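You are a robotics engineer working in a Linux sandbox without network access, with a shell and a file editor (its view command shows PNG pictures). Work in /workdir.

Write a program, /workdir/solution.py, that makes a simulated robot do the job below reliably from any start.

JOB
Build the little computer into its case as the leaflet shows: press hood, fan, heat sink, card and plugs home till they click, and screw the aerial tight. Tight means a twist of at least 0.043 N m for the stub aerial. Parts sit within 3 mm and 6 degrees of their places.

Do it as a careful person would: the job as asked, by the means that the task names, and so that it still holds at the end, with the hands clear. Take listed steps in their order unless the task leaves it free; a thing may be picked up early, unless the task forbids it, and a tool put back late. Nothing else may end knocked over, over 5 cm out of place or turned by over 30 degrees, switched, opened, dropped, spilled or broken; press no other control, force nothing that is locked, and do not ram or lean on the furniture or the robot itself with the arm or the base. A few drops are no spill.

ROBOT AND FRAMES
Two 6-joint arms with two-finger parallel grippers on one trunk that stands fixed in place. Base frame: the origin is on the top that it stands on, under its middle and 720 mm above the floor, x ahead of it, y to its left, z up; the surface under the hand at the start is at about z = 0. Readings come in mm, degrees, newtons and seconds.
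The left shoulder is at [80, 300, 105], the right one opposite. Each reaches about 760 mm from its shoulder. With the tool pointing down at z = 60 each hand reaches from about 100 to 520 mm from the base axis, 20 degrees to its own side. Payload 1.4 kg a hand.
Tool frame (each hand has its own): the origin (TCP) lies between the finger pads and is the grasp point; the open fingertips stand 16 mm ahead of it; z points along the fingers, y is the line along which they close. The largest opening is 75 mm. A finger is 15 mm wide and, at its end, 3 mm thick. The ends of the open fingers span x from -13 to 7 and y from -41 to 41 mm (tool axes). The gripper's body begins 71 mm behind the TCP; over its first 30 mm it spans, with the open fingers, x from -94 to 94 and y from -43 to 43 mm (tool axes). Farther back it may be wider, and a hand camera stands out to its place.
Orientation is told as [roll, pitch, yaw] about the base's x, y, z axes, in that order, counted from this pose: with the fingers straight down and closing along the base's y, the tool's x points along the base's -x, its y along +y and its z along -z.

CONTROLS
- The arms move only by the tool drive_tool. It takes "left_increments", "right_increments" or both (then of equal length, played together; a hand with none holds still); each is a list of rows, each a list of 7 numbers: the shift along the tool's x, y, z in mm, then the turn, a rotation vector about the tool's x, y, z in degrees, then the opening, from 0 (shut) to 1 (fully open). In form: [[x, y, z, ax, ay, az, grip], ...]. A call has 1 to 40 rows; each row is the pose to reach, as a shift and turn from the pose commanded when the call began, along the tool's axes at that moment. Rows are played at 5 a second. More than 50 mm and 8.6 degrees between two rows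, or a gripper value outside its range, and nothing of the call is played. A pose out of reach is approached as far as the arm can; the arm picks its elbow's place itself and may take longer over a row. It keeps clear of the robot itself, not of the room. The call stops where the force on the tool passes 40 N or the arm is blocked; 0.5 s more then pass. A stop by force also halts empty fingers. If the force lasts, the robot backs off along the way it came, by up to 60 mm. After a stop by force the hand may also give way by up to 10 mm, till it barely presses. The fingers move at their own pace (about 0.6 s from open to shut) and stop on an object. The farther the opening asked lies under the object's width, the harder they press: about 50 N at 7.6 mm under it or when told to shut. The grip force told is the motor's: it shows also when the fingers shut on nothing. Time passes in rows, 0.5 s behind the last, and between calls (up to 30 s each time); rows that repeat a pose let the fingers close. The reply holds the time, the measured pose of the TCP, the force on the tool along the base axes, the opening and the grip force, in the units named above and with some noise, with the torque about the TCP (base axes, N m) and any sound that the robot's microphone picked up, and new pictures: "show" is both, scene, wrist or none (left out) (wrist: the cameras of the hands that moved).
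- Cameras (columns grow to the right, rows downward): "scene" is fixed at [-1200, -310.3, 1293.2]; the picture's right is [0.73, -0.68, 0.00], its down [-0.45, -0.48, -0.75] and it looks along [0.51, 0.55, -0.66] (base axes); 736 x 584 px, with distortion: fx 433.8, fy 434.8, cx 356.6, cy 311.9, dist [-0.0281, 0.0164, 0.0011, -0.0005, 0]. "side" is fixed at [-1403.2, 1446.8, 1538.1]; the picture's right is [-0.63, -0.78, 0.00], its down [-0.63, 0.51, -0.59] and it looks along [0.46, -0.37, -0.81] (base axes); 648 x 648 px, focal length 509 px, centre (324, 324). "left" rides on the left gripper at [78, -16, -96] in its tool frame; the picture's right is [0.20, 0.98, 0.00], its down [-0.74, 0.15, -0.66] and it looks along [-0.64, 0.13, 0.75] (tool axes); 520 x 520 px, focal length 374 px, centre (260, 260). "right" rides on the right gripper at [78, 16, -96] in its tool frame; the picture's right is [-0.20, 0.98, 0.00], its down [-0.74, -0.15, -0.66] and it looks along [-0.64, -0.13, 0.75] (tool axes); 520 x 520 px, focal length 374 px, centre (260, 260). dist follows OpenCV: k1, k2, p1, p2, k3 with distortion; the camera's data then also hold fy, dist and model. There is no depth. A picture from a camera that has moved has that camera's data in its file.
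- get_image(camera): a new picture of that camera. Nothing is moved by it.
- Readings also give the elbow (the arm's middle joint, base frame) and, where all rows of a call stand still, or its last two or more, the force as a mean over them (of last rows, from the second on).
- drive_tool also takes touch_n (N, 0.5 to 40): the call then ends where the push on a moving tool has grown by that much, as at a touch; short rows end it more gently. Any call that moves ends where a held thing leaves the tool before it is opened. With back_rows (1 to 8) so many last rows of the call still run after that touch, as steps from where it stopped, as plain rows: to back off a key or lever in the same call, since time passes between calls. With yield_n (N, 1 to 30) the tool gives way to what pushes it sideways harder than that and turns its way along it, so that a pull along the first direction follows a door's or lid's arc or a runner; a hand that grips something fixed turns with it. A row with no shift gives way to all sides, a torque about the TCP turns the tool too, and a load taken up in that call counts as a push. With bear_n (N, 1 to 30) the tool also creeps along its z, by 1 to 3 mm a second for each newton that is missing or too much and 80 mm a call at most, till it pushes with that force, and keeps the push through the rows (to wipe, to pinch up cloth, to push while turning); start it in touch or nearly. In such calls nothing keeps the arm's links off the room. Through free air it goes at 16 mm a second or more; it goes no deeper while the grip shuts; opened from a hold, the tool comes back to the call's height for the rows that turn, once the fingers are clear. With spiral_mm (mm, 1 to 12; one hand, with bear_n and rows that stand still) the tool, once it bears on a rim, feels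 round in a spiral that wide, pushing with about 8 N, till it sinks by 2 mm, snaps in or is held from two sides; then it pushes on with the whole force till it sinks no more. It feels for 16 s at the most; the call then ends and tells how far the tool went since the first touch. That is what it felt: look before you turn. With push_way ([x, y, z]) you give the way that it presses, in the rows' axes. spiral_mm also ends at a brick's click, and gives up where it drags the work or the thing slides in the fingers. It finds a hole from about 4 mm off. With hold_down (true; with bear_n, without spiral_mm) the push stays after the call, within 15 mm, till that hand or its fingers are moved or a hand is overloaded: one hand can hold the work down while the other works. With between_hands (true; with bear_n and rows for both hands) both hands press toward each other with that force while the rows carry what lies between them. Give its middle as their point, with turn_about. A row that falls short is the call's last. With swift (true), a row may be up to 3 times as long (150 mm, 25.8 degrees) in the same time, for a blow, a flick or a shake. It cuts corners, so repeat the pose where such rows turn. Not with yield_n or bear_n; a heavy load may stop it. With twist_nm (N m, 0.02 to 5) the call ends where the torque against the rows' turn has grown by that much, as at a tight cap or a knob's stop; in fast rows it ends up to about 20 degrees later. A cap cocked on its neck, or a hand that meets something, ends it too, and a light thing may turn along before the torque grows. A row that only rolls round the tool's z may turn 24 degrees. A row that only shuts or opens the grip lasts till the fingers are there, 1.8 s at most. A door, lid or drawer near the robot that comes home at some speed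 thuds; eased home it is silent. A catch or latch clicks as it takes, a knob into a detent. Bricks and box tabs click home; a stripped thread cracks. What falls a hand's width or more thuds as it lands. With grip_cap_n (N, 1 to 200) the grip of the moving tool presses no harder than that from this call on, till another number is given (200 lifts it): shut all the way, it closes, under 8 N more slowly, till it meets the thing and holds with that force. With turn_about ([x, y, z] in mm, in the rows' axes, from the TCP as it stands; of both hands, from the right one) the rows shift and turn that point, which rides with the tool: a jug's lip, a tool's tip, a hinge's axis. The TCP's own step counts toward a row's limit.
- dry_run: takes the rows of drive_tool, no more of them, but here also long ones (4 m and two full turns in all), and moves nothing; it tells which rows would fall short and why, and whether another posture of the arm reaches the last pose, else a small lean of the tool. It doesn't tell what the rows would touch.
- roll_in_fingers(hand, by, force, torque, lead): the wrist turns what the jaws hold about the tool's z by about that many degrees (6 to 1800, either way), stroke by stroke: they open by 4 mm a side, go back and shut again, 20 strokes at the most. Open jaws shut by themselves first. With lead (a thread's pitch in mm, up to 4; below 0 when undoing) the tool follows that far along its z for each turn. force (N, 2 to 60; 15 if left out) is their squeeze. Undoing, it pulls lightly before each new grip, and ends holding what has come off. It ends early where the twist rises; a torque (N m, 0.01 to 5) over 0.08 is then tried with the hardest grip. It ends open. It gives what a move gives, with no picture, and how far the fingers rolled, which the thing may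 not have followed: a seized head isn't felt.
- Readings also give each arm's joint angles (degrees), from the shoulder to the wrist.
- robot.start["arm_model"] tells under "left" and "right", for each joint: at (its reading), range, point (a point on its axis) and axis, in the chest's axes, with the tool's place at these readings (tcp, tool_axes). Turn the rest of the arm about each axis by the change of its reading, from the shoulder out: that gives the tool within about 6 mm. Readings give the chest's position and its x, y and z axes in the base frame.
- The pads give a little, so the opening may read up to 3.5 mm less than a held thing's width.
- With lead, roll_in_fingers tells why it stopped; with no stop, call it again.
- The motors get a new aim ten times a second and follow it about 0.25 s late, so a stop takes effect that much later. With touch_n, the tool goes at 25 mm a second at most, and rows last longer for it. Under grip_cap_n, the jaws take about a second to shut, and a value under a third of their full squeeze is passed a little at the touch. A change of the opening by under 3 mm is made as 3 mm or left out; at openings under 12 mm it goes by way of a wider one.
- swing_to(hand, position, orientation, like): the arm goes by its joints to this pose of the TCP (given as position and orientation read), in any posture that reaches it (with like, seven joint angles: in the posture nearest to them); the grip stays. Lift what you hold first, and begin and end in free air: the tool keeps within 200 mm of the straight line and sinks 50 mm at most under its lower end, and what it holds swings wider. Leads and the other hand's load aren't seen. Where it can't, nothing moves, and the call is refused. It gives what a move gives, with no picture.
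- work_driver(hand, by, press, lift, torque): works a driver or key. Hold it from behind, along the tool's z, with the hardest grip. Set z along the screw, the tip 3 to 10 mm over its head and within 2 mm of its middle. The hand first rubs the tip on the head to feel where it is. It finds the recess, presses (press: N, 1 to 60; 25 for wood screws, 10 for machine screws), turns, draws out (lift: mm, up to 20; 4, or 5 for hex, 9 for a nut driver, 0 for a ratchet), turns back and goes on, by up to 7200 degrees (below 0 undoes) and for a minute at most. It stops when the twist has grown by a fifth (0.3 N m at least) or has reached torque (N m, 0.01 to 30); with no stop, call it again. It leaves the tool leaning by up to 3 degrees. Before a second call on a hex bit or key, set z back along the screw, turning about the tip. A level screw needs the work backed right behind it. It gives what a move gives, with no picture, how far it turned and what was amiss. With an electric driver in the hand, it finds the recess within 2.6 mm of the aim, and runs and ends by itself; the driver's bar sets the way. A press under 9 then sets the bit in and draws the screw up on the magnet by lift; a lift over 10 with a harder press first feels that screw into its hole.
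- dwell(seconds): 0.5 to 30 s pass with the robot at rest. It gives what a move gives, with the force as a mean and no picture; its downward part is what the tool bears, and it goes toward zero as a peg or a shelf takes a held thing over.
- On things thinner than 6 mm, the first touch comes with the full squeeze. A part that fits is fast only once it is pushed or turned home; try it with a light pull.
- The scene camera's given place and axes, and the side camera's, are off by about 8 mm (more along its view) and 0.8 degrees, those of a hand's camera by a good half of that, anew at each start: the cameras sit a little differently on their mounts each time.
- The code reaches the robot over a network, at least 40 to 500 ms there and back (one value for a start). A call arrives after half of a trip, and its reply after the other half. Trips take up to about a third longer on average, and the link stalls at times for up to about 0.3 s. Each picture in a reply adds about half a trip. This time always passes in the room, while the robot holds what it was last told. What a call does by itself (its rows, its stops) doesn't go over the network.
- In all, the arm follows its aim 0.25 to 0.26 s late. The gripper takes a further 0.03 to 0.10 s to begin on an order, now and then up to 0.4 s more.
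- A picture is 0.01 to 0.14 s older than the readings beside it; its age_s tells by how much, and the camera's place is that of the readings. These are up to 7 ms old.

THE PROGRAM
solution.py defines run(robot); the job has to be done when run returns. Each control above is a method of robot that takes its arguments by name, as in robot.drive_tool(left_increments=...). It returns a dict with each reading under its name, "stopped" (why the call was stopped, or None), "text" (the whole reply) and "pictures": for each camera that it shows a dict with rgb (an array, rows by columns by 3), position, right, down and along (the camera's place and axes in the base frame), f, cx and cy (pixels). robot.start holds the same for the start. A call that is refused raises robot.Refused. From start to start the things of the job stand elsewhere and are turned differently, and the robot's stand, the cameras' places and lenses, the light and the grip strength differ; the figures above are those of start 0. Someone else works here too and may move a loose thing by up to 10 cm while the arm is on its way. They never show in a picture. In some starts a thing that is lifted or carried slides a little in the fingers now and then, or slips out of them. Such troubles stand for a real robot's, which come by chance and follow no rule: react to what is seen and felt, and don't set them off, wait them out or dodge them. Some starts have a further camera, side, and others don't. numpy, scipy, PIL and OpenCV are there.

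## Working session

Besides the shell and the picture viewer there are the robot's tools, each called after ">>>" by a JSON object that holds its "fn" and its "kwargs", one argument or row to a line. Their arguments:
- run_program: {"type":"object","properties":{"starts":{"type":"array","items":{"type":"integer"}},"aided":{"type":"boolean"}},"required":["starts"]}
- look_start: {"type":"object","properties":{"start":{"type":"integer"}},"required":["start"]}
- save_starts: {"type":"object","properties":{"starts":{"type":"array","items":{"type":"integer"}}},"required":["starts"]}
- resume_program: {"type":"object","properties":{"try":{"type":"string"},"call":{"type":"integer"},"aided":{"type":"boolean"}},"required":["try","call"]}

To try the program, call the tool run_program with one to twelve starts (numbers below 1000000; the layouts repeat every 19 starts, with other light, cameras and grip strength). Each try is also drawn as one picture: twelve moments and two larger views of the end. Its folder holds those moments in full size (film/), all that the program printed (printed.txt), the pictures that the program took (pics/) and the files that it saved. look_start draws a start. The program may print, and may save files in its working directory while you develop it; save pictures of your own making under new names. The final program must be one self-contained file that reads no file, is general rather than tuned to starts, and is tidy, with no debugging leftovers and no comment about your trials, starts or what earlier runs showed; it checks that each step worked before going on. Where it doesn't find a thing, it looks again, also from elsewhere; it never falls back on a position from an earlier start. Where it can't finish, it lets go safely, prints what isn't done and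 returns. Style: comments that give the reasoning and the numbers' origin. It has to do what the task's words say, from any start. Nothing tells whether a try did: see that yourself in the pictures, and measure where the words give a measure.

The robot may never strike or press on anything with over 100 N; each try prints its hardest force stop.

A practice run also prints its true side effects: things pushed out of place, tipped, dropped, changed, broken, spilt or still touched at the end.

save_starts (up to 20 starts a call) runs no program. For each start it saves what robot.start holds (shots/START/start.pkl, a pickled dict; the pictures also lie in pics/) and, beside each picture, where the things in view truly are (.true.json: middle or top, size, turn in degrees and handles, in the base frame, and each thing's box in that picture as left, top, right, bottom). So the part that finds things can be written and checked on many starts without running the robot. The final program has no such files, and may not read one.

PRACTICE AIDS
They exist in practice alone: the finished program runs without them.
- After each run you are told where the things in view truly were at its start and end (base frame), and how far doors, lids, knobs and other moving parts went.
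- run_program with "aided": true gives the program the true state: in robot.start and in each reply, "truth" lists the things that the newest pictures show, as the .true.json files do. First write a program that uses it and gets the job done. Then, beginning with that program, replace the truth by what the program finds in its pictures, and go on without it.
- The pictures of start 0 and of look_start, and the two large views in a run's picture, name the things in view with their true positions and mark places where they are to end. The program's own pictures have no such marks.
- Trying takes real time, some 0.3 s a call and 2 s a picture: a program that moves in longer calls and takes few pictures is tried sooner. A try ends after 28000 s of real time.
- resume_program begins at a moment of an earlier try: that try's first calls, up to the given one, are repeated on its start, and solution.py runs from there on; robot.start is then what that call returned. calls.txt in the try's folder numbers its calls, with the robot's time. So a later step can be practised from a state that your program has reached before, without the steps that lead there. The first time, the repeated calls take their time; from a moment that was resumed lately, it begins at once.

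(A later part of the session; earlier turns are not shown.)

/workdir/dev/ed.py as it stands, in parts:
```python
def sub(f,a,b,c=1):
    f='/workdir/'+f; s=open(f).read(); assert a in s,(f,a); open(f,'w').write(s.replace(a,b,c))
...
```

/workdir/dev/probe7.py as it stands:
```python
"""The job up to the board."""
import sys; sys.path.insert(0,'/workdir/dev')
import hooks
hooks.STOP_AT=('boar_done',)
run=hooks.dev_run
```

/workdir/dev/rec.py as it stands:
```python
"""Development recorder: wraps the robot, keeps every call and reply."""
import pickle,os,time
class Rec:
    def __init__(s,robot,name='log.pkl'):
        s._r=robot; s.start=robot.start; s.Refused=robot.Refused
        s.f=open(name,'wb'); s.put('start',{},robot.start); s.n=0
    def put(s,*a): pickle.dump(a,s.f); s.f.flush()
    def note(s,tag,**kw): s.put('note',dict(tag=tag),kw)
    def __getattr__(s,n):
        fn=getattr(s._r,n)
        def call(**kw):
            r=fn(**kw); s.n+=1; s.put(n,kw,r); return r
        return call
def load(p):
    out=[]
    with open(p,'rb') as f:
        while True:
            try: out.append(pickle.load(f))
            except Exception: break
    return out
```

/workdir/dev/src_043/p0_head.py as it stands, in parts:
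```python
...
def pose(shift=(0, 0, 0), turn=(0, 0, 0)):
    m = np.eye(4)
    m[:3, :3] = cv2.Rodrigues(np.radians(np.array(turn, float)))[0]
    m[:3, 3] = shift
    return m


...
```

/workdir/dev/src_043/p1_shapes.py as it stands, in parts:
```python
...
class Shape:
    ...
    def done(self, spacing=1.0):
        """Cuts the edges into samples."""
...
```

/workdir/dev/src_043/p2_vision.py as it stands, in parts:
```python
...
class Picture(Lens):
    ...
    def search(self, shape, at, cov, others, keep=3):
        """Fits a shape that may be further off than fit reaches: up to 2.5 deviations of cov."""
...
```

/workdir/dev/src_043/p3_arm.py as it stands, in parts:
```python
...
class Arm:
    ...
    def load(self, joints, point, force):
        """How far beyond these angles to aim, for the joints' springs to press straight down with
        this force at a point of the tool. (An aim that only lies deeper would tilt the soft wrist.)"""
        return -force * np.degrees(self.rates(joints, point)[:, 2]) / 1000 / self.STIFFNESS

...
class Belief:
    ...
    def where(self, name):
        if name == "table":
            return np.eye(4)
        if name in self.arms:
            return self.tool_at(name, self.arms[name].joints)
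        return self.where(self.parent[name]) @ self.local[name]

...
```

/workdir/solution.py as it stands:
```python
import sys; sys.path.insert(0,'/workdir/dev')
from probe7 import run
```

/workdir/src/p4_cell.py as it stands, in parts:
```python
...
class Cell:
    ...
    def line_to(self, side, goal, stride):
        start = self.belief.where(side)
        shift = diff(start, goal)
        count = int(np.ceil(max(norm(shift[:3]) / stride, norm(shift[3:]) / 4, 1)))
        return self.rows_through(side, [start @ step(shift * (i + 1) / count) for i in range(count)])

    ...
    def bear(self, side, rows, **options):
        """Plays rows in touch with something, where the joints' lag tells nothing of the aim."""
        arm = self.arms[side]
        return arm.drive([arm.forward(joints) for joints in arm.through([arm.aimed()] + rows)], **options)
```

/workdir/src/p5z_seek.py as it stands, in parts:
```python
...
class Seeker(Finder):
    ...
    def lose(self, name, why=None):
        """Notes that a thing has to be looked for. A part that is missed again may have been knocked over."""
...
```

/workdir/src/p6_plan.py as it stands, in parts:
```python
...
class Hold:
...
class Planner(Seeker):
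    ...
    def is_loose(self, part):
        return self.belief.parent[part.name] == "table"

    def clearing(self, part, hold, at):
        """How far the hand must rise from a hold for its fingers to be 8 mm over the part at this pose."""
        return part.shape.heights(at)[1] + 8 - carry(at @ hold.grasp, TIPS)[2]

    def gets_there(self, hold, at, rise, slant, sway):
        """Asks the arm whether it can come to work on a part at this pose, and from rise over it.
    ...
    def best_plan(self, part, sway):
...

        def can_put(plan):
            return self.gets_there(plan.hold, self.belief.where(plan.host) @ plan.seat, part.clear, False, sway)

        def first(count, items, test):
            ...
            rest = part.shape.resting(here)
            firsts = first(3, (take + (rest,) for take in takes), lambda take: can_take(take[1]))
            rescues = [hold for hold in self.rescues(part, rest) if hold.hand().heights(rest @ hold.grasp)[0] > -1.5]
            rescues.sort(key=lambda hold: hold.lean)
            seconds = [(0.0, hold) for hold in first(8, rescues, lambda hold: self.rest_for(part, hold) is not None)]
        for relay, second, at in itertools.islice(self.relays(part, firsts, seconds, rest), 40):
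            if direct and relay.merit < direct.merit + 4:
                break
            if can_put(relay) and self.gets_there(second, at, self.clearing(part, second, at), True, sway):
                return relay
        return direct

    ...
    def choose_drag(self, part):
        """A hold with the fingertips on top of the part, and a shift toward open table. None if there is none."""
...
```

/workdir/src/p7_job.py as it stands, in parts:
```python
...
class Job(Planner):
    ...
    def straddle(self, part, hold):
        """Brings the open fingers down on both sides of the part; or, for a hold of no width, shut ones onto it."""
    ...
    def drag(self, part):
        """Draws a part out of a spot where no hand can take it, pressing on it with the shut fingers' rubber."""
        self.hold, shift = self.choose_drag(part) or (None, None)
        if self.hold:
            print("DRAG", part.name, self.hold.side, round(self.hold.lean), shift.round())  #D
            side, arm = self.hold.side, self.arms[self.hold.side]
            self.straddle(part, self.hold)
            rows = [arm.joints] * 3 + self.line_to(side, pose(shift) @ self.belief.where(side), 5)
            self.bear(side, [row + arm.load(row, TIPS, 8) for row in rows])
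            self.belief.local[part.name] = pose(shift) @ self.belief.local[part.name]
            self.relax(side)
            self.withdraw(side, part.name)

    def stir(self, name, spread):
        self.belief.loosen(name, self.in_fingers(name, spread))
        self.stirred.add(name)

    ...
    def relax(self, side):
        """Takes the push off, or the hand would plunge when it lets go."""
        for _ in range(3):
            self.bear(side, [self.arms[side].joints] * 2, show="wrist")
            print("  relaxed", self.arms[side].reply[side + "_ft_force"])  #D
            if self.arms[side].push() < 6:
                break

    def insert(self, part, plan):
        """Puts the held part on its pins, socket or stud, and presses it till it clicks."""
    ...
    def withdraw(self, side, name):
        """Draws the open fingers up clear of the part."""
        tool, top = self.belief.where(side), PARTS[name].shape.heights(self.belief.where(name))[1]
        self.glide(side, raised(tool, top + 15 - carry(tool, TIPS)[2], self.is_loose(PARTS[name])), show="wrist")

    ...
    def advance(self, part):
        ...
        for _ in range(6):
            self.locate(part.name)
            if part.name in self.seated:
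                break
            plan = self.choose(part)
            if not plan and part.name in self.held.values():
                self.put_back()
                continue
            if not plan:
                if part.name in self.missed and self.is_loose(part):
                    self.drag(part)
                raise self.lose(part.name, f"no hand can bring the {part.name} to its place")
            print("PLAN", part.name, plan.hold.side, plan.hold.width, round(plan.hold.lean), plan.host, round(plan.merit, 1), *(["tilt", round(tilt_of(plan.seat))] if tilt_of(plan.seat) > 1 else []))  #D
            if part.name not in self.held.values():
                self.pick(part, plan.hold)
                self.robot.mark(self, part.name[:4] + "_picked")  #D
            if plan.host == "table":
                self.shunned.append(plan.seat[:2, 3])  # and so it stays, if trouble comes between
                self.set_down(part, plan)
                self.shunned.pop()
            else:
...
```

>>> {"fn": "run_program", "kwargs": {
  "starts": [1019,354,373,392,411,430,449,468,487,506,525,544],
  "aided": true
}}

```text
start 1019: the program ran to its end; ended at 228 s after 332 calls; force stops 0; side effects: none; picture: runs/045_start1019/film.png
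truly, at the start (base frame, mm): case base middle [183.0, 33.0, 12.0], turned 178.0 degrees; computer board middle [34.0, 153.0, 9.0], turned 120.0 degrees; heat sink middle [334.0, 50.0, 9.0], turned -85.0 degrees; servo card middle [149.0, -291.0, 13.0], turned 51.0 degrees; case hood middle [326.0, 154.0, 22.0], turned -93.0 degrees; cooling fan middle [128.0, -94.0, 8.0], turned 126.0 degrees; stub aerial middle [291.0, -216.0, 58.0], turned -95.0 degrees; trackball receiver middle [251.0, -210.0, 37.0], turned -95.0 degrees; memory stick middle [256.0, -155.0, 41.0], turned -95.0 degrees; plug holder middle [273.0, -184.0, 11.0], turned -95.0 degrees; trackball ball middle [219.0, -317.0, 25.0], turned -13.0 degrees; small dish middle [219.0, -317.0, 11.0], turned -115.0 degrees; wrist rest middle [257.0, 430.0, 12.0], turned 0.0 degrees; leaflet middle [512.0, -95.0, 118.0], turned -86.0 degrees; small dish middle [182.0, 345.0, 11.0], turned -90.0 degrees; key cap middle [297.0, 520.0, 8.0], turned -90.0 degrees
truly, at the end (base frame, mm): case base middle [183.0, 33.0, 12.0], turned 178.0 degrees; computer board middle [184.0, 32.0, 25.0], turned 177.0 degrees; heat sink middle [334.0, 50.0, 9.0], turned -85.0 degrees; servo card middle [149.0, -291.0, 13.0], turned 51.0 degrees; case hood middle [326.0, 154.0, 22.0], turned -93.0 degrees; cooling fan middle [128.0, -94.0, 8.0], turned 126.0 degrees; stub aerial middle [291.0, -216.0, 58.0], turned -95.0 degrees; trackball receiver middle [251.0, -210.0, 37.0], turned -95.0 degrees; memory stick middle [256.0, -155.0, 41.0], turned -95.0 degrees; wrist rest middle [257.0, 430.0, 12.0], turned 0.0 degrees; small dish middle [182.0, 345.0, 11.0], turned -90.0 degrees; key cap middle [297.0, 520.0, 8.0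], turned -90.0 degrees; key switch middle [237.0, 535.0, 11.0], turned -90.0 degrees; plug holder middle [273.0, -184.0, 11.0], turned -95.0 degrees; switch board middle [172.0, 545.0, 7.0], turned -90.0 degrees; key cap middle [297.0, 585.0, 8.0], turned -90.0 degrees
plans r-5.9T r0.0T r0.0 | retry | wide | Trouble with the board: the right arm would fall short. Giving up: stopped for development

start 354: the program ran to its end; ended at 444 s after 1901 calls; force stops 0; side effects: none; picture: runs/045_start354/film.png
truly, at the start (base frame, mm): case base middle [183.0, 33.0, 12.0], turned 178.0 degrees; computer board middle [34.0, 153.0, 9.0], turned 120.0 degrees; heat sink middle [334.0, 50.0, 9.0], turned -85.0 degrees; servo card middle [149.0, -291.0, 13.0], turned 51.0 degrees; case hood middle [326.0, 154.0, 22.0], turned -93.0 degrees; cooling fan middle [128.0, -94.0, 8.0], turned 126.0 degrees; stub aerial middle [291.0, -216.0, 58.0], turned -95.0 degrees; trackball receiver middle [251.0, -210.0, 37.0], turned -95.0 degrees; memory stick middle [256.0, -155.0, 41.0], turned -95.0 degrees; plug holder middle [273.0, -184.0, 11.0], turned -95.0 degrees; trackball ball middle [219.0, -317.0, 25.0], turned -13.0 degrees; small dish middle [219.0, -317.0, 11.0], turned -115.0 degrees; wrist rest middle [257.0, 430.0, 12.0], turned 0.0 degrees; leaflet middle [512.0, -95.0, 118.0], turned -86.0 degrees; small dish middle [182.0, 345.0, 11.0], turned -90.0 degrees; key cap middle [297.0, 520.0, 8.0], turned -90.0 degrees
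truly, at the end (base frame, mm): case base middle [183.0, 33.0, 12.0], turned 178.0 degrees; computer board middle [183.0, 33.0, 25.0], turned 178.0 degrees; heat sink middle [334.0, 50.0, 9.0], turned -85.0 degrees; servo card middle [149.0, -291.0, 13.0], turned 51.0 degrees; case hood middle [326.0, 154.0, 22.0], turned -93.0 degrees; cooling fan middle [128.0, -94.0, 8.0], turned 126.0 degrees; stub aerial middle [291.0, -216.0, 58.0], turned -95.0 degrees; trackball receiver middle [251.0, -210.0, 37.0], turned -95.0 degrees; memory stick middle [256.0, -155.0, 41.0], turned -95.0 degrees; trackball ball middle [219.0, -317.0, 25.0], turned -13.0 degrees; small dish middle [219.0, -317.0, 11.0], turned -115.0 degrees; plug holder middle [273.0, -184.0, 11.0], turned -95.0 degrees; small dish middle [182.0, 345.0, 11.0], turned -90.0 degrees; leaflet middle [512.0, -95.0, 118.0], turned -86.0 degrees; wrist rest middle [257.0, 430.0, 12.0], turned 0.0 degrees
plans l-11.0 r-7.0T r-12.8T r-19.8T r-25.3T l0.0 | retry | wide boar boar | Trouble with the board: the left arm would fall short. Trouble with the board: the right arm was stopped: out of reach. Trouble with the board: the right arm would fall short. Trouble with the board: the right arm would fall short. Giving up: stopped for development

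start 373: the program ran to its end; ended at 600 s after 1579 calls; force stops 0; side effects: none; picture: runs/045_start373/film.png
truly, at the start (base frame, mm): case base middle [183.0, 33.0, 12.0], turned 178.0 degrees; computer board middle [34.0, 153.0, 9.0], turned 120.0 degrees; heat sink middle [334.0, 50.0, 9.0], turned -85.0 degrees; servo card middle [149.0, -291.0, 13.0], turned 51.0 degrees; case hood middle [326.0, 154.0, 22.0], turned -93.0 degrees; cooling fan middle [128.0, -94.0, 8.0], turned 126.0 degrees; stub aerial middle [291.0, -216.0, 58.0], turned -95.0 degrees; trackball receiver middle [251.0, -210.0, 37.0], turned -95.0 degrees; memory stick middle [256.0, -155.0, 41.0], turned -95.0 degrees; plug holder middle [273.0, -184.0, 11.0], turned -95.0 degrees; trackball ball middle [219.0, -317.0, 25.0], turned -13.0 degrees; small dish middle [219.0, -317.0, 11.0], turned -115.0 degrees; wrist rest middle [257.0, 430.0, 12.0], turned 0.0 degrees; leaflet middle [512.0, -95.0, 118.0], turned -86.0 degrees; small dish middle [182.0, 345.0, 11.0], turned -90.0 degrees; key cap middle [297.0, 520.0, 8.0], turned -90.0 degrees
truly, at the end (base frame, mm): case base middle [183.0, 33.0, 12.0], turned 178.0 degrees; computer board middle [183.0, 33.0, 25.0], turned 177.0 degrees; heat sink middle [334.0, 50.0, 9.0], turned -85.0 degrees; servo card middle [149.0, -291.0, 13.0], turned 51.0 degrees; case hood middle [326.0, 154.0, 22.0], turned -93.0 degrees; cooling fan middle [128.0, -94.0, 8.0], turned 126.0 degrees; stub aerial middle [291.0, -216.0, 58.0], turned -95.0 degrees; trackball receiver middle [251.0, -210.0, 37.0], turned -95.0 degrees; memory stick middle [256.0, -155.0, 41.0], turned -95.0 degrees; trackball ball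 middle [219.0, -317.0, 25.0], turned -13.0 degrees; small dish middle [219.0, -317.0, 11.0], turned -115.0 degrees; plug holder middle [273.0, -184.0, 11.0], turned -95.0 degrees; small dish middle [182.0, 345.0, 11.0], turned -90.0 degrees; leaflet middle [512.0, -95.0, 118.0], turned -86.0 degrees; wrist rest middle [257.0, 430.0, 12.0], turned 0.0 degrees
plans r-10.0T l-11.0 r-13.9T r-21.9T l-0.0 | retry | wide boar boar | Trouble with the board: the right arm would fall short. Trouble with the board: the left arm would fall short. Trouble with the board: the right arm would fall short. Giving up: stopped for development

start 392: the program ran to its end; ended at 235 s after 343 calls; force stops 0; side effects: none; picture: runs/045_start392/film.png
truly, at the start (base frame, mm): case base middle [183.0, 33.0, 12.0], turned 178.0 degrees; computer board middle [34.0, 153.0, 9.0], turned 120.0 degrees; heat sink middle [334.0, 50.0, 9.0], turned -85.0 degrees; case hood middle [326.0, 154.0, 22.0], turned -93.0 degrees; cooling fan middle [128.0, -94.0, 8.0], turned 126.0 degrees; stub aerial middle [291.0, -216.0, 58.0], turned -95.0 degrees; trackball receiver middle [251.0, -210.0, 37.0], turned -95.0 degrees; memory stick middle [256.0, -155.0, 41.0], turned -95.0 degrees; plug holder middle [273.0, -184.0, 11.0], turned -95.0 degrees; trackball ball middle [219.0, -317.0, 25.0], turned -13.0 degrees; small dish middle [219.0, -317.0, 11.0], turned -115.0 degrees; wrist rest middle [257.0, 430.0, 12.0], turned 0.0 degrees; leaflet middle [512.0, -95.0, 118.0], turned -86.0 degrees; small dish middle [182.0, 345.0, 11.0], turned -90.0 degrees; key cap middle [297.0, 520.0, 8.0], turned -90.0 degrees; resin ball middle [377.0, 585.0, 33.0], turned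 -90.0 degrees
truly, at the end (base frame, mm): case base middle [183.0, 33.0, 12.0], turned 178.0 degrees; computer board middle [183.0, 32.0, 25.0], turned 178.0 degrees; heat sink middle [334.0, 50.0, 9.0], turned -85.0 degrees; case hood middle [326.0, 154.0, 22.0], turned -93.0 degrees; cooling fan middle [128.0, -94.0, 8.0], turned 126.0 degrees; stub aerial middle [291.0, -216.0, 58.0], turned -95.0 degrees; trackball receiver middle [251.0, -210.0, 37.0], turned -95.0 degrees; memory stick middle [256.0, -155.0, 41.0], turned -95.0 degrees; small dish middle [182.0, 345.0, 11.0], turned -90.0 degrees; wrist rest middle [257.0, 430.0, 12.0], turned 0.0 degrees; key cap middle [297.0, 520.0, 8.0], turned -90.0 degrees; plug holder middle [273.0, -184.0, 11.0], turned -95.0 degrees; switch board middle [172.0, 545.0, 7.0], turned -90.0 degrees; key cap middle [297.0, 585.0, 8.0], turned -90.0 degrees; resin ball middle [377.0, 585.0, 33.0], turned -90.0 degrees; ball rest middle [377.0, 585.0, 6.0], turned -90.0 degrees
plans r-11.5T r0.0T r0.0 | retry | wide boar boar | Trouble with the board: the right arm would fall short. Giving up: stopped for development

start 411: the program ran to its end; ended at 306 s after 299 calls; force stops 0; side effects: none; picture: runs/045_start411/film.png
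truly, at the start (base frame, mm): case base middle [183.0, 33.0, 12.0], turned 178.0 degrees; computer board middle [34.0, 153.0, 9.0], turned 120.0 degrees; heat sink middle [334.0, 50.0, 9.0], turned -85.0 degrees; servo card middle [149.0, -291.0, 13.0], turned 51.0 degrees; case hood middle [326.0, 154.0, 22.0], turned -93.0 degrees; cooling fan middle [128.0, -94.0, 8.0], turned 126.0 degrees; stub aerial middle [291.0, -216.0, 58.0], turned -95.0 degrees; trackball receiver middle [251.0, -210.0, 37.0], turned -95.0 degrees; memory stick middle [256.0, -155.0, 41.0], turned -95.0 degrees; plug holder middle [273.0, -184.0, 11.0], turned -95.0 degrees; trackball ball middle [219.0, -317.0, 25.0], turned -13.0 degrees; small dish middle [219.0, -317.0, 11.0], turned -115.0 degrees; wrist rest middle [257.0, 430.0, 12.0], turned 0.0 degrees; leaflet middle [512.0, -95.0, 118.0], turned -86.0 degrees; small dish middle [182.0, 345.0, 11.0], turned -90.0 degrees; key cap middle [297.0, 520.0, 8.0], turned -90.0 degrees
truly, at the end (base frame, mm): case base middle [183.0, 33.0, 12.0], turned 178.0 degrees; computer board middle [184.0, 33.0, 25.0], turned 178.0 degrees; heat sink middle [334.0, 50.0, 9.0], turned -85.0 degrees; servo card middle [149.0, -291.0, 13.0], turned 51.0 degrees; case hood middle [326.0, 154.0, 22.0], turned -93.0 degrees; cooling fan middle [128.0, -94.0, 8.0], turned 126.0 degrees; stub aerial middle [291.0, -216.0, 58.0], turned -95.0 degrees; trackball receiver middle [251.0, -210.0, 37.0], turned -95.0 degrees; memory stick middle [256.0, -155.0, 41.0], turned -95.0 degrees; trackball ball middle [219.0, -317.0, 25.0], turned -13.0 degrees; small dish middle [219.0, -317.0, 11.0], turned -115.0 degrees; plug holder middle [273.0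, -184.0, 11.0], turned -95.0 degrees; small dish middle [182.0, 345.0, 11.0], turned -90.0 degrees; leaflet middle [512.0, -95.0, 118.0], turned -86.0 degrees; wrist rest middle [257.0, 430.0, 12.0], turned 0.0 degrees
plans r-5.9T l-0.0 | retry | wide | Giving up: stopped for development

start 430: the program ran to its end; ended at 641 s after 1119 calls; force stops 0; side effects: none; picture: runs/045_start430/film.png
truly, at the start (base frame, mm): case base middle [183.0, 33.0, 12.0], turned 178.0 degrees; computer board middle [34.0, 153.0, 9.0], turned 120.0 degrees; heat sink middle [334.0, 50.0, 9.0], turned -85.0 degrees; servo card middle [149.0, -291.0, 13.0], turned 51.0 degrees; case hood middle [326.0, 154.0, 22.0], turned -93.0 degrees; cooling fan middle [128.0, -94.0, 8.0], turned 126.0 degrees; stub aerial middle [291.0, -216.0, 58.0], turned -95.0 degrees; trackball receiver middle [251.0, -210.0, 37.0], turned -95.0 degrees; memory stick middle [256.0, -155.0, 41.0], turned -95.0 degrees; plug holder middle [273.0, -184.0, 11.0], turned -95.0 degrees; trackball ball middle [219.0, -317.0, 25.0], turned -13.0 degrees; small dish middle [219.0, -317.0, 11.0], turned -115.0 degrees; wrist rest middle [257.0, 430.0, 12.0], turned 0.0 degrees; leaflet middle [512.0, -95.0, 118.0], turned -86.0 degrees; small dish middle [182.0, 345.0, 11.0], turned -90.0 degrees; key cap middle [297.0, 520.0, 8.0], turned -90.0 degrees
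truly, at the end (base frame, mm): case base middle [183.0, 33.0, 12.0], turned 178.0 degrees; computer board middle [183.0, 33.0, 25.0], turned 177.0 degrees; heat sink middle [334.0, 50.0, 9.0], turned -85.0 degrees; servo card middle [149.0, -291.0, 13.0], turned 51.0 degrees; case hood middle [326.0, 154.0, 22.0], turned -93.0 degrees; cooling fan middle [128.0, -94.0, 8.0], turned 126.0 degrees; stub aerial middle [291.0, -216.0, 58.0], turned -95.0 degrees; trackball receiver middle [251.0, -210.0, 37.0], turned -95.0 degrees; memory stick middle [256.0, -155.0, 41.0], turned -95.0 degrees; trackball ball middle [219.0, -317.0, 25.0], turned -13.0 degrees; small dish middle [219.0, -317.0, 11.0], turned -115.0 degrees; plug holder middle [273.0, -184.0, 11.0], turned -95.0 degrees; small dish middle [182.0, 345.0, 11.0], turned -90.0 degrees; leaflet middle [512.0, -95.0, 118.0], turned -86.0 degrees; wrist rest middle [257.0, 430.0, 12.0], turned 0.0 degrees
plans l-11.0 r-8.6T r-17.0T l-0.0 | retry | wide | Trouble with the board: the left arm would fall short. Trouble with the board: the right arm would fall short. Giving up: stopped for development

start 449: the program ran to its end; ended at 323 s after 801 calls; force stops 0; side effects: none; picture: runs/045_start449/film.png
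truly, at the start (base frame, mm): case base middle [183.0, 33.0, 12.0], turned 178.0 degrees; computer board middle [34.0, 153.0, 9.0], turned 120.0 degrees; servo card middle [149.0, -291.0, 13.0], turned 51.0 degrees; case hood middle [326.0, 154.0, 22.0], turned -93.0 degrees; cooling fan middle [128.0, -94.0, 8.0], turned 126.0 degrees; stub aerial middle [291.0, -216.0, 58.0], turned -95.0 degrees; trackball receiver middle [251.0, -210.0, 37.0], turned -95.0 degrees; memory stick middle [256.0, -155.0, 41.0], turned -95.0 degrees; plug holder middle [273.0, -184.0, 11.0], turned -95.0 degrees; trackball ball middle [219.0, -317.0, 25.0], turned -13.0 degrees; small dish middle [219.0, -317.0, 11.0], turned -115.0 degrees; wrist rest middle [257.0, 430.0, 12.0], turned 0.0 degrees; leaflet middle [512.0, -95.0, 118.0], turned -86.0 degrees; small dish middle [182.0, 345.0, 11.0], turned -90.0 degrees; key cap middle [297.0, 520.0, 8.0], turned -90.0 degrees; resin ball middle [377.0, 585.0, 33.0], turned -90.0 degrees
truly, at the end (base frame, mm): case base middle [183.0, 33.0, 12.0], turned 178.0 degrees; computer board middle [184.0, 33.0, 25.0], turned 177.0 degrees; servo card middle [149.0, -291.0, 13.0], turned 51.0 degrees; case hood middle [326.0, 154.0, 22.0], turned -93.0 degrees; cooling fan middle [128.0, -94.0, 8.0], turned 126.0 degrees; stub aerial middle [291.0, -216.0, 58.0], turned -95.0 degrees; trackball receiver middle [251.0, -210.0, 37.0], turned -95.0 degrees; memory stick middle [256.0, -155.0, 41.0], turned -95.0 degrees; trackball ball middle [219.0, -317.0, 25.0], turned -13.0 degrees; small dish middle [219.0, -317.0, 11.0], turned -115.0 degrees; plug holder middle [273.0, -184.0, 11.0], turned -95.0 degrees; small dish middle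 [182.0, 345.0, 11.0], turned -90.0 degrees; leaflet middle [512.0, -95.0, 118.0], turned -86.0 degrees; wrist rest middle [257.0, 430.0, 12.0], turned 0.0 degrees
plans r-7.0T l-11.8T r-13.4T l0.0 | retry | wide | Trouble with the board: the right arm would fall short. Trouble with the board: the left arm would fall short. Giving up: stopped for development

start 468: the program ran to its end; ended at 175 s after 330 calls; force stops 0; side effects: none; picture: runs/045_start468/film.png
truly, at the start (base frame, mm): case base middle [183.0, 33.0, 12.0], turned 178.0 degrees; computer board middle [34.0, 153.0, 9.0], turned 120.0 degrees; heat sink middle [334.0, 50.0, 9.0], turned -85.0 degrees; servo card middle [149.0, -291.0, 13.0], turned 51.0 degrees; case hood middle [326.0, 154.0, 22.0], turned -93.0 degrees; cooling fan middle [128.0, -94.0, 8.0], turned 126.0 degrees; stub aerial middle [291.0, -216.0, 58.0], turned -95.0 degrees; trackball receiver middle [251.0, -210.0, 37.0], turned -95.0 degrees; memory stick middle [256.0, -155.0, 41.0], turned -95.0 degrees; plug holder middle [273.0, -184.0, 11.0], turned -95.0 degrees; trackball ball middle [219.0, -317.0, 25.0], turned -13.0 degrees; small dish middle [219.0, -317.0, 11.0], turned -115.0 degrees; wrist rest middle [257.0, 430.0, 12.0], turned 0.0 degrees; leaflet middle [512.0, -95.0, 118.0], turned -86.0 degrees; small dish middle [182.0, 345.0, 11.0], turned -90.0 degrees; key cap middle [297.0, 520.0, 8.0], turned -90.0 degrees
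truly, at the end (base frame, mm): case base middle [183.0, 33.0, 12.0], turned 178.0 degrees; computer board middle [184.0, 32.0, 25.0], turned 178.0 degrees; heat sink middle [334.0, 50.0, 9.0], turned -85.0 degrees; servo card middle [149.0, -291.0, 13.0], turned 51.0 degrees; case hood middle [326.0, 154.0, 22.0], turned -93.0 degrees; cooling fan middle [128.0, -94.0, 8.0], turned 126.0 degrees; stub aerial middle [291.0, -216.0, 58.0], turned -95.0 degrees; trackball receiver middle [251.0, -210.0, 37.0], turned -95.0 degrees; memory stick middle [256.0, -155.0, 41.0], turned -95.0 degrees; small dish middle [182.0, 345.0, 11.0], turned -90.0 degrees; wrist rest middle [257.0, 430.0, 12.0], turned 0.0 degrees; key cap middle [297.0, 520.0, 8.0], turned -90.0 degrees; key switch middle [237.0, 535.0, 11.0], turned -90.0 degrees; plug holder middle [273.0, -184.0, 11.0], turned -95.0 degrees; switch board middle [172.0, 545.0, 7.0], turned -90.0 degrees; key cap middle [297.0, 585.0, 8.0], turned -90.0 degrees
plans r-7.3T r0.0T r0.0 | retry | wide boar | Trouble with the board: the right arm would fall short. Giving up: stopped for development

start 487: the program ran to its end; ended at 300 s after 370 calls; force stops 0; side effects: none; picture: runs/045_start487/film.png
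truly, at the start (base frame, mm): case base middle [183.0, 33.0, 12.0], turned 178.0 degrees; computer board middle [34.0, 153.0, 9.0], turned 120.0 degrees; servo card middle [149.0, -291.0, 13.0], turned 51.0 degrees; case hood middle [326.0, 154.0, 22.0], turned -93.0 degrees; cooling fan middle [128.0, -94.0, 8.0], turned 126.0 degrees; stub aerial middle [291.0, -216.0, 58.0], turned -95.0 degrees; trackball receiver middle [251.0, -210.0, 37.0], turned -95.0 degrees; memory stick middle [256.0, -155.0, 41.0], turned -95.0 degrees; plug holder middle [273.0, -184.0, 11.0], turned -95.0 degrees; trackball ball middle [219.0, -317.0, 25.0], turned -13.0 degrees; small dish middle [219.0, -317.0, 11.0], turned -115.0 degrees; wrist rest middle [257.0, 430.0, 12.0], turned 0.0 degrees; leaflet middle [512.0, -95.0, 118.0], turned -86.0 degrees; small dish middle [182.0, 345.0, 11.0], turned -90.0 degrees; key cap middle [297.0, 520.0, 8.0], turned -90.0 degrees; resin ball middle [377.0, 585.0, 33.0], turned -90.0 degrees
truly, at the end (base frame, mm): case base middle [183.0, 33.0, 12.0], turned 178.0 degrees; computer board middle [183.0, 33.0, 25.0], turned 177.0 degrees; servo card middle [149.0, -291.0, 13.0], turned 51.0 degrees; case hood middle [326.0, 154.0, 22.0], turned -93.0 degrees; cooling fan middle [128.0, -94.0, 8.0], turned 126.0 degrees; stub aerial middle [291.0, -216.0, 58.0], turned -95.0 degrees; trackball receiver middle [251.0, -210.0, 37.0], turned -95.0 degrees; memory stick middle [256.0, -155.0, 41.0], turned -95.0 degrees; trackball ball middle [219.0, -317.0, 25.0], turned -13.0 degrees; small dish middle [219.0, -317.0, 11.0], turned -115.0 degrees; plug holder middle [273.0, -184.0, 11.0], turned -95.0 degrees; small dish middle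 [182.0, 345.0, 11.0], turned -90.0 degrees; leaflet middle [512.0, -95.0, 118.0], turned -86.0 degrees; wrist rest middle [257.0, 430.0, 12.0], turned 0.0 degrees
plans r-8.4T l-0.0 l0.0 | retry | wide | Trouble with the board: the board is not where it was. Giving up: stopped for development

start 506: the program ran to its end; ended at 278 s after 299 calls; force stops 0; side effects: none; picture: runs/045_start506/film.png
truly, at the start (base frame, mm): case base middle [183.0, 33.0, 12.0], turned 178.0 degrees; computer board middle [34.0, 153.0, 9.0], turned 120.0 degrees; servo card middle [149.0, -291.0, 13.0], turned 51.0 degrees; case hood middle [326.0, 154.0, 22.0], turned -93.0 degrees; cooling fan middle [128.0, -94.0, 8.0], turned 126.0 degrees; stub aerial middle [291.0, -216.0, 58.0], turned -95.0 degrees; trackball receiver middle [251.0, -210.0, 37.0], turned -95.0 degrees; memory stick middle [256.0, -155.0, 41.0], turned -95.0 degrees; plug holder middle [273.0, -184.0, 11.0], turned -95.0 degrees; trackball ball middle [219.0, -317.0, 25.0], turned -13.0 degrees; small dish middle [219.0, -317.0, 11.0], turned -115.0 degrees; wrist rest middle [257.0, 430.0, 12.0], turned 0.0 degrees; leaflet middle [512.0, -95.0, 118.0], turned -86.0 degrees; small dish middle [182.0, 345.0, 11.0], turned -90.0 degrees; key cap middle [297.0, 520.0, 8.0], turned -90.0 degrees; resin ball middle [377.0, 585.0, 33.0], turned -90.0 degrees
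truly, at the end (base frame, mm): case base middle [183.0, 33.0, 12.0], turned 178.0 degrees; computer board middle [183.0, 33.0, 25.0], turned 177.0 degrees; servo card middle [149.0, -291.0, 13.0], turned 51.0 degrees; case hood middle [326.0, 154.0, 22.0], turned -93.0 degrees; cooling fan middle [128.0, -94.0, 8.0], turned 126.0 degrees; stub aerial middle [291.0, -216.0, 58.0], turned -95.0 degrees; trackball receiver middle [251.0, -210.0, 37.0], turned -95.0 degrees; memory stick middle [256.0, -155.0, 41.0], turned -95.0 degrees; trackball ball middle [219.0, -317.0, 25.0], turned -13.0 degrees; small dish middle [219.0, -317.0, 11.0], turned -115.0 degrees; plug holder middle [273.0, -184.0, 11.0], turned -95.0 degrees; small dish middle [182.0, 345.0, 11.0], turned -90.0 degrees; leaflet middle [512.0, -95.0, 118.0], turned -86.0 degrees; wrist rest middle [257.0, 430.0, 12.0], turned 0.0 degrees
plans r-8.0T l-0.0 | retry | wide boar boar | Giving up: stopped for development

start 525: the program ran to its end; ended at 227 s after 327 calls; force stops 0; side effects: none; picture: runs/045_start525/film.png
truly, at the start (base frame, mm): case base middle [183.0, 33.0, 12.0], turned 178.0 degrees; computer board middle [34.0, 153.0, 9.0], turned 120.0 degrees; servo card middle [149.0, -291.0, 13.0], turned 51.0 degrees; case hood middle [326.0, 154.0, 22.0], turned -93.0 degrees; cooling fan middle [128.0, -94.0, 8.0], turned 126.0 degrees; stub aerial middle [291.0, -216.0, 58.0], turned -95.0 degrees; trackball receiver middle [251.0, -210.0, 37.0], turned -95.0 degrees; memory stick middle [256.0, -155.0, 41.0], turned -95.0 degrees; plug holder middle [273.0, -184.0, 11.0], turned -95.0 degrees; trackball ball middle [219.0, -317.0, 25.0],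 turned -13.0 degrees; small dish middle [219.0, -317.0, 11.0], turned -115.0 degrees; wrist rest middle [257.0, 430.0, 12.0], turned 0.0 degrees; leaflet middle [512.0, -95.0, 118.0], turned -86.0 degrees; small dish middle [182.0, 345.0, 11.0], turned -90.0 degrees; key cap middle [297.0, 520.0, 8.0], turned -90.0 degrees; resin ball middle [377.0, 585.0, 33.0], turned -90.0 degrees
truly, at the end (base frame, mm): case base middle [183.0, 33.0, 12.0], turned 178.0 degrees; computer board middle [184.0, 32.0, 25.0], turned 177.0 degrees; heat sink middle [334.0, 50.0, 9.0], turned -85.0 degrees; servo card middle [149.0, -291.0, 13.0], turned 51.0 degrees; case hood middle [326.0, 154.0, 22.0], turned -93.0 degrees; cooling fan middle [128.0, -94.0, 8.0], turned 126.0 degrees; stub aerial middle [291.0, -216.0, 58.0], turned -95.0 degrees; trackball receiver middle [251.0, -210.0, 37.0], turned -95.0 degrees; memory stick middle [256.0, -155.0, 41.0], turned -95.0 degrees; wrist rest middle [257.0, 430.0, 12.0], turned 0.0 degrees; small dish middle [182.0, 345.0, 11.0], turned -90.0 degrees; key cap middle [297.0, 520.0, 8.0], turned -90.0 degrees; key switch middle [237.0, 535.0, 11.0], turned -90.0 degrees; plug holder middle [273.0, -184.0, 11.0], turned -95.0 degrees; switch board middle [172.0, 545.0, 7.0], turned -90.0 degrees; key cap middle [297.0, 585.0, 8.0], turned -90.0 degrees
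plans r-9.4T r-0.2T r-0.2 | retry | wide boar | Trouble with the board: the right arm would fall short. Giving up: stopped for development

start 544: the program ran to its end; ended at 190 s after 331 calls; force stops 0; side effects: none; picture: runs/045_start544/film.png
truly, at the start (base frame, mm): case base middle [183.0, 33.0, 12.0], turned 178.0 degrees; computer board middle [34.0, 153.0, 9.0], turned 120.0 degrees; heat sink middle [334.0, 50.0, 9.0], turned -85.0 degrees; servo card middle [149.0, -291.0, 13.0], turned 51.0 degrees; case hood middle [326.0, 154.0, 22.0], turned -93.0 degrees; cooling fan middle [128.0, -94.0, 8.0], turned 126.0 degrees; stub aerial middle [291.0, -216.0, 58.0], turned -95.0 degrees; trackball receiver middle [251.0, -210.0, 37.0], turned -95.0 degrees; memory stick middle [256.0, -155.0, 41.0], turned -95.0 degrees; plug holder middle [273.0, -184.0, 11.0], turned -95.0 degrees; trackball ball middle [219.0, -317.0, 25.0], turned -13.0 degrees; small dish middle [219.0, -317.0, 11.0], turned -115.0 degrees; wrist rest middle [257.0, 430.0, 12.0], turned 0.0 degrees; leaflet middle [512.0, -95.0, 118.0], turned -86.0 degrees; small dish middle [182.0, 345.0, 11.0], turned -90.0 degrees; key cap middle [297.0, 520.0, 8.0], turned -90.0 degrees
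truly, at the end (base frame, mm): case base middle [183.0, 33.0, 12.0], turned 178.0 degrees; computer board middle [183.0, 32.0, 25.0], turned 177.0 degrees; heat sink middle [334.0, 50.0, 9.0], turned -85.0 degrees; servo card middle [149.0, -291.0, 13.0], turned 51.0 degrees; case hood middle [326.0, 154.0, 22.0], turned -93.0 degrees; cooling fan middle [128.0, -94.0, 8.0], turned 126.0 degrees; stub aerial middle [291.0, -216.0, 58.0], turned -95.0 degrees; trackball receiver middle [251.0, -210.0, 37.0], turned -95.0 degrees; memory stick middle [256.0, -155.0, 41.0], turned -95.0 degrees; wrist rest middle [257.0, 430.0, 12.0], turned 0.0 degrees; small dish middle [182.0, 345.0, 11.0], turned -90.0 degrees; key cap middle [297.0, 520.0, 8.0], turned -90.0 degrees; plug holder middle [273.0, -184.0, 11.0], turned -95.0 degrees; switch board middle [172.0, 545.0, 7.0], turned -90.0 degrees; key cap middle [297.0, 585.0, 8.0], turned -90.0 degrees; resin ball middle [377.0, 585.0, 33.0], turned -90.0 degrees
plans r-11.9T r0.0T r0.0 | retry | wide | Trouble with the board: the right arm would fall short. Giving up: stopped for development
```

```bash
cd /workdir; for s in 1019 354 373 392 430 449 468 525 544; do echo == $s; grep -av '^   see\|^   sight' runs/045_start$s/verbose.txt | grep -a "PLAN\|DRY\|SWAY\|hover\|down \|lifted\|out of reach" | awk '/DRY|out of reach/{print prev; print substr($0,1,200); next} /PLAN/{print sw, $0} /SWAY/{sw=$0} {prev=substr($0,1,60)}'; done
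```

```text
== 1019
SWAY 0.7 PLAN board right 16 10 table -5.9
  lifted 15.1 [-0.44 -1.47 -0.42 -0.01  0.25  0.1 ] [ 0.14  
   DRY right hand would fall short: row 5, 6, 7 (row 5: the arm would meet the robot's body; short by 14.0 mm and 2.0 degrees; no clear posture reaches the last pose from here; it does with the tool t
SWAY 0.7 PLAN board right 16 10 table 0.0
SWAY 0.7 PLAN board right 25.7 0 base 0.0
== 354
SWAY 0.35 PLAN board left 25.7 20 base -11.0
  hover [ -2.15   0.8  -67.38  -0.11  -2.68   0.54] [ 0.32 -
   DRY left hand would fall short: row 5, 6, 7, 8, 9, 10, 11 (row 5: the arm would meet the robot's body; short by 3.0 mm and 0.0 degrees; no clear posture reaches the last pose from here)
SWAY 0.7 PLAN board right 25.7 35 table -7.0
  hover [ 11.51   8.77 -74.99  -0.24   1.82   0.91] [ 0.85  
   [376 drive_tool t=127.6] None ["right hand out of reach, approached as far as the arm can: row 7 (row 7: the arm would meet the robot's body; short by 6.0 mm and 1.0 degrees)"]
  hover [ 11.51   8.77 -74.99  -0.24   1.82   0.91] [ 0.85  
Trouble with the board: the right arm was stopped: out of reach.
SWAY 0.1 PLAN board right 16 0 table -12.8
  hover [ 1.27  0.07 -2.48  0.02  0.32 -0.15] [ 0.05 -0.3  -
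   DRY right hand would fall short: row 1, 2, 3, 4, 5 (row 1: the arm would meet the robot's body; short by 6.0 mm and 1.0 degrees; no clear posture reaches the last pose from here; it does with the t
SWAY 0.1 PLAN board right 16 0 table -19.8
  hover [ 0.03 -0.34 -0.49 -0.07  0.15 -0.29] [ 0.05  0.06 -
   DRY right hand would fall short: row 2, 3, 4 (row 2: the arm would meet the robot's body; short by 5.0 mm and 0.0 degrees; no clear posture reaches the last pose from here; it does with the tool tu
SWAY 0.35 PLAN board right 16 10 table -25.3
SWAY 0.7 PLAN board left 16 0 base 0.0
== 373
SWAY 0.35 PLAN board right 25.7 35 table -10.0
  hover [-1.4  -2.99 -4.12  0.51 -0.19 -0.03] [-0.27 -0.33 -
   DRY right hand would fall short: row 1, 2, 3 (row 1: the arm would meet the robot's body; short by 6.0 mm and 1.0 degrees; no clear posture reaches the last pose from here; it does with the tool tu
SWAY 0.35 PLAN board left 25.7 20 base -11.0
  hover [ -3.67  -1.51 -65.41  -0.13  -1.89  -0.06] [ 0.13  
   DRY left hand would fall short: row 5, 6, 7, 8, 9, 10, 11 (row 5: the arm would meet the robot's body; short by 4.0 mm and 0.0 degrees; no clear posture reaches the last pose from here)
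SWAY 0.1 PLAN board right 16 0 table -13.9
  hover [ -1.31  -0.92 -65.81   3.74   2.35  -0.2 ] [ 0.46 -
   DRY right hand would fall short: row 8, 9, 10, 11 (row 8: the arm would meet the robot's body; short by 5.0 mm and 0.0 degrees; no clear posture reaches the last pose from here; it does with the to
SWAY 0.35 PLAN board right 16 10 table -21.9
SWAY 0.7 PLAN board left 16 0 base -0.0
== 392
SWAY 0.7 PLAN board right 16 10 table -11.5
  lifted 15.1 [-0.37 -1.22 -0.4   0.25 -0.07 -0.08] [ 0.14  
   DRY right hand would fall short: row 3, 4, 5, 6, 7, 8 (row 3: the arm would meet the robot's body; short by 6.0 mm and 0.0 degrees; no clear posture reaches the last pose from here; it does with th
SWAY 0.7 PLAN board right 16 10 table 0.0
SWAY 0.7 PLAN board right 25.7 0 base 0.0
== 430
SWAY 0.35 PLAN board left 25.7 20 base -11.0
  hover [ -6.25   0.99 -66.53   0.28  -2.75   0.04] [-0.14  
   DRY left hand would fall short: row 6, 7, 8, 9, 10, 11 (row 6: the arm would meet the robot's body; short by 8.0 mm and 0.0 degrees; no clear posture reaches the last pose from here)
SWAY 0.35 PLAN board right 25.7 28 table -8.6
  hover [  9.43   5.   -75.29   0.03   1.5    0.6 ] [ 0.41 -
   DRY right hand would fall short: row 9, 10, 11, 12 (row 9: the arm would meet the robot's body; short by 8.0 mm and 0.0 degrees; no clear posture reaches the last pose from here)
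SWAY 0.35 PLAN board right 16 10 table -17.0
SWAY 0.7 PLAN board left 16 0 base -0.0
== 449
SWAY 0.7 PLAN board right 25.7 35 table -7.0
  hover [ 10.07   9.37 -78.87  -0.16   1.71   1.29] [ 0.81 -
   DRY right hand would fall short: row 11, 12, 13 (row 11: the arm would meet the robot's body; short by 9.0 mm and 0.0 degrees; no clear posture reaches the last pose from here)
SWAY 0.7 PLAN board left 25.7 35 table -11.8
  hover [ -2.02   0.81 -77.44   5.07 -16.26   1.08] [ 0.2   
   DRY left hand would fall short: row 9, 10, 11, 12 (row 9: the arm would meet the robot's body; short by 4.0 mm and 1.0 degrees; no clear posture reaches the last pose from here; it does with the to
SWAY 0.35 PLAN board right 16 10 table -13.4
SWAY 0.7 PLAN board left 16 0 base 0.0
== 468
SWAY 0.7 PLAN board right 16 10 table -7.3
  lifted 15.1 [-0.39 -0.25 -0.46  0.16 -0.16 -0.13] [ 0.12  
   DRY right hand would fall short: row 5, 6, 7, 8 (row 5: the arm would meet the robot's body; short by 4.0 mm and 0.0 degrees; no clear posture reaches the last pose from here; it does with the tool
SWAY 0.7 PLAN board right 16 10 table 0.0
SWAY 0.7 PLAN board right 25.7 0 base 0.0
== 525
SWAY 0.7 PLAN board right 16 10 table -9.4
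  lifted 14.9 [-0.24 -2.13 -0.74 -0.05  0.06 -0.1 ] [ 0.05  
   DRY right hand would fall short: row 3, 4, 5, 6, 7, 8 (row 3: the arm would meet the robot's body; short by 4.0 mm and 0.0 degrees; no clear posture reaches the last pose from here; it does with th
SWAY 0.7 PLAN board right 16 10 table -0.2
SWAY 0.7 PLAN board right 25.7 0 base -0.2
== 544
SWAY 0.7 PLAN board right 16 10 table -11.9
  lifted 15.2 [-0.21 -1.6   1.27  0.13 -0.13  0.08] [ 0.15  
   DRY right hand would fall short: row 2, 3, 4, 5, 6, 7, 8 (row 2: the arm would meet the robot's body; short by 4.0 mm and 0.0 degrees; no clear posture reaches the last pose from here; it does with
SWAY 0.7 PLAN board right 16 10 table 0.0
SWAY 0.7 PLAN board right 25.7 0 base 0.0
```

```bash
cd /workdir/dev; cat > _e.py <<'E'
from ed import *
sub('src/p6_plan.py','''            if can_put(relay) and self.gets_there(second, at, self.clearing(part, second, at), True, sway):
                return relay
''','''            # There are spots enough to ask twice the room, for feeling the part down.
            if can_put(relay, 2 * sway) and self.gets_there(second, at, self.clearing(part, second, at), True, sway):
                return relay
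''',1)
sub('src/p6_plan.py','''        def can_put(plan):
            return self.gets_there(plan.hold, self.belief.where(plan.host) @ plan.seat, part.clear, False, sway)
''','''        def can_put(plan, room=sway):
            return self.gets_there(plan.hold, self.belief.where(plan.host) @ plan.seat, part.clear, False, room)
''',1)
sub('src/p7_job.py','''            if not plan:
                if part.name in self.missed and self.is_loose(part):
                    self.drag(part)
                raise self.lose(part.name, f"no hand can bring the {part.name} to its place")
''','''            # It is stuck if hold after hold has gone wrong, or if there is none even after a second search.
            stuck = len(self.failed) in (5, 8) if plan else part.name in self.missed
            if stuck and self.is_loose(part) and self.drag(part) or not plan:
                raise self.lose(part.name, f"no hand could take the {part.name} where it lay")
''',1)
sub('src/p7_job.py','''        """Draws a part out of a spot where no hand can take it, pressing on it with the shut fingers' rubber."""
        self.hold, shift = self.choose_drag(part) or (None, None)
        if self.hold:
            print("DRAG", part.name, self.hold.side, round(self.hold.lean), shift.round())  #D
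            side, arm = self.hold.side, self.arms[self.hold.side]
            self.straddle(part, self.hold)
            rows = [arm.joints] * 3 + self.line_to(side, pose(shift) @ self.belief.where(side), 5)
            self.bear(side, [row + arm.load(row, TIPS, 8) for row in rows])
            self.belief.local[part.name] = pose(shift) @ self.belief.local[part.name]
            self.relax(side)
            self.withdraw(side, part.name)
''','''        """Draws a part out of a spot where no hand can take it, pressing on it with the shut
        fingers' rubber. Tells whether there was a way to."""
        self.hold, shift = self.choose_drag(part) or (None, None)
        if not self.hold:
            return False
        print("DRAG", part.name, self.hold.side, round(self.hold.lean), shift.round())  #D
        side, arm = self.hold.side, self.arms[self.hold.side]
        self.straddle(part, self.hold)
        rows = [arm.joints] * 3 + self.line_to(side, pose(shift) @ self.belief.where(side), 5)
        self.bear(side, [row + arm.load(row, TIPS, 8) for row in rows])
        self.belief.local[part.name], self.failed = pose(shift) @ self.belief.local[part.name], []
        self.relax(side)
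        self.withdraw(side, part.name)
        return True
''',1)
E
python _e.py && python build.py dev; grep -n "def lose" -A22 main.py; grep -n "def fall" -A14 main.py; grep -n "missed" main.py; grep -n "def bear" -A8 main.py; grep -n "def locate" -A22 main.py | tail -10
```

```text
1521:    def lose(self, name, why=None):
1522-        """Notes that a thing has to be looked for. A part that is missed again may have been knocked over."""
1523-        name = self.root(name)
1524-        if name in self.missed and name in COLOURS:
1525-            self.fall(name)
1526-        self.missed.add(name)
1527-        self.merits[name] = 0.0
1528-        return Missing(why or f"the {name} is not where it was")
1529-
1530-    def peer(self, point, turn):
1531-        """Brings a hand to look at a point, turned so far from the way its arm points. Returns which, or None."""
1532-        outward = {side: point[:2] - arm.points[0, :2] for side, arm in self.arms.items()}
1533-        for side, height, lean in itertools.product(sorted(outward, key=lambda side: norm(outward[side])), (110, 160), (0, 15, 30, -15, 45)):
1534-            bearing = np.degrees(np.arctan2(*outward[side][::-1]))
1535-            try:
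1536-                joints = self.reach(side, flat(*point[:2], 0, bearing) @ pose(turn=(0, -lean, 0)) @ flat(z=height, yaw=turn) @ DOWN, 2, 3)
1537-                if joints[1] < -35 or not self.is_free(side, [joints], 40, True):  # folded further back, the arm is cramped
1538-                    continue
1539-                self.park(OTHER[side])
1540-                stops = self.route(side, joints)
1541-            except Trouble:
1542-                continue
1543-            self.play(side, stops, [joints] * 2, grip=1, show="wrist")
1516:    def fall(self, name):
1517-        """Notes that a part has got away from where it was."""
1518-        self.lay(name, flat(*self.middle_of(name)[:2]) @ PARTS[name].shape.resting(pose(turn=(90, 0, 0))))
1519-        self.merits[name] = 0.0
1520-
1521-    def lose(self, name, why=None):
1522-        """Notes that a thing has to be looked for. A part that is missed again may have been knocked over."""
1523-        name = self.root(name)
1524-        if name in self.missed and name in COLOURS:
1525-            self.fall(name)
1526-        self.missed.add(name)
1527-        self.merits[name] = 0.0
1528-        return Missing(why or f"the {name} is not where it was")
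1529-
1530-    def peer(self, point, turn):
1498:        self.missed = set()  # the things that have been missed before
1522:        """Notes that a thing has to be looked for. A part that is missed again may have been knocked over."""
1524:        if name in self.missed and name in COLOURS:
1526:        self.missed.add(name)
2238:            stuck = len(self.failed) in (5, 8) if plan else part.name in self.missed
1222:    def bear(self, side, rows, **options):
1223-        """Plays rows in touch with something, where the joints' lag tells nothing of the aim."""
1224-        arm = self.arms[side]
1225-        return arm.drive([arm.forward(joints) for joints in arm.through([arm.aimed()] + rows)], **options)
1226-
1227-
1228-# ---------------------------------------------------------------------------------------------
1229-# Finding things. Colours are given as Picture.tint gives them: a mean, and how widely it varies.
1230-
1601-
1602-
1603-# ---------------------------------------------------------------------------------------------
1604-# Choosing a hand and a hold.
1605-
1606-@dataclass(eq=False)
1607-class Hold:
1608-    side: str
1609-    grasp: np.ndarray  # the tool in the part's frame
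1610-    width: float
```

```bash
cd /workdir/dev; cat > probe8.py <<'E'
"""The job up to the card, with each part dragged first, as if five holds had failed."""
import sys; sys.path.insert(0,'/workdir/dev')
import hooks,main,numpy as np
hooks.STOP_AT=('card_done',)
adv=main.Job.advance; done=set()
def advance(self,part):
    if part.name not in done:
        done.add(part.name); self.failed=[main.Hold('none',np.eye(4),0) for _ in range(5)]
    return adv(self,part)
main.Job.advance=advance
run=hooks.dev_run
E
printf "import sys; sys.path.insert(0,'/workdir/dev')\nfrom probe8 import run\n" > ../solution.py; python -c "print([570+l for l in (12,31,50,9,28,13,1,7,15,0,10,14)])"
```

```text
[582, 601, 620, 579, 598, 583, 571, 577, 585, 570, 580, 584]
```

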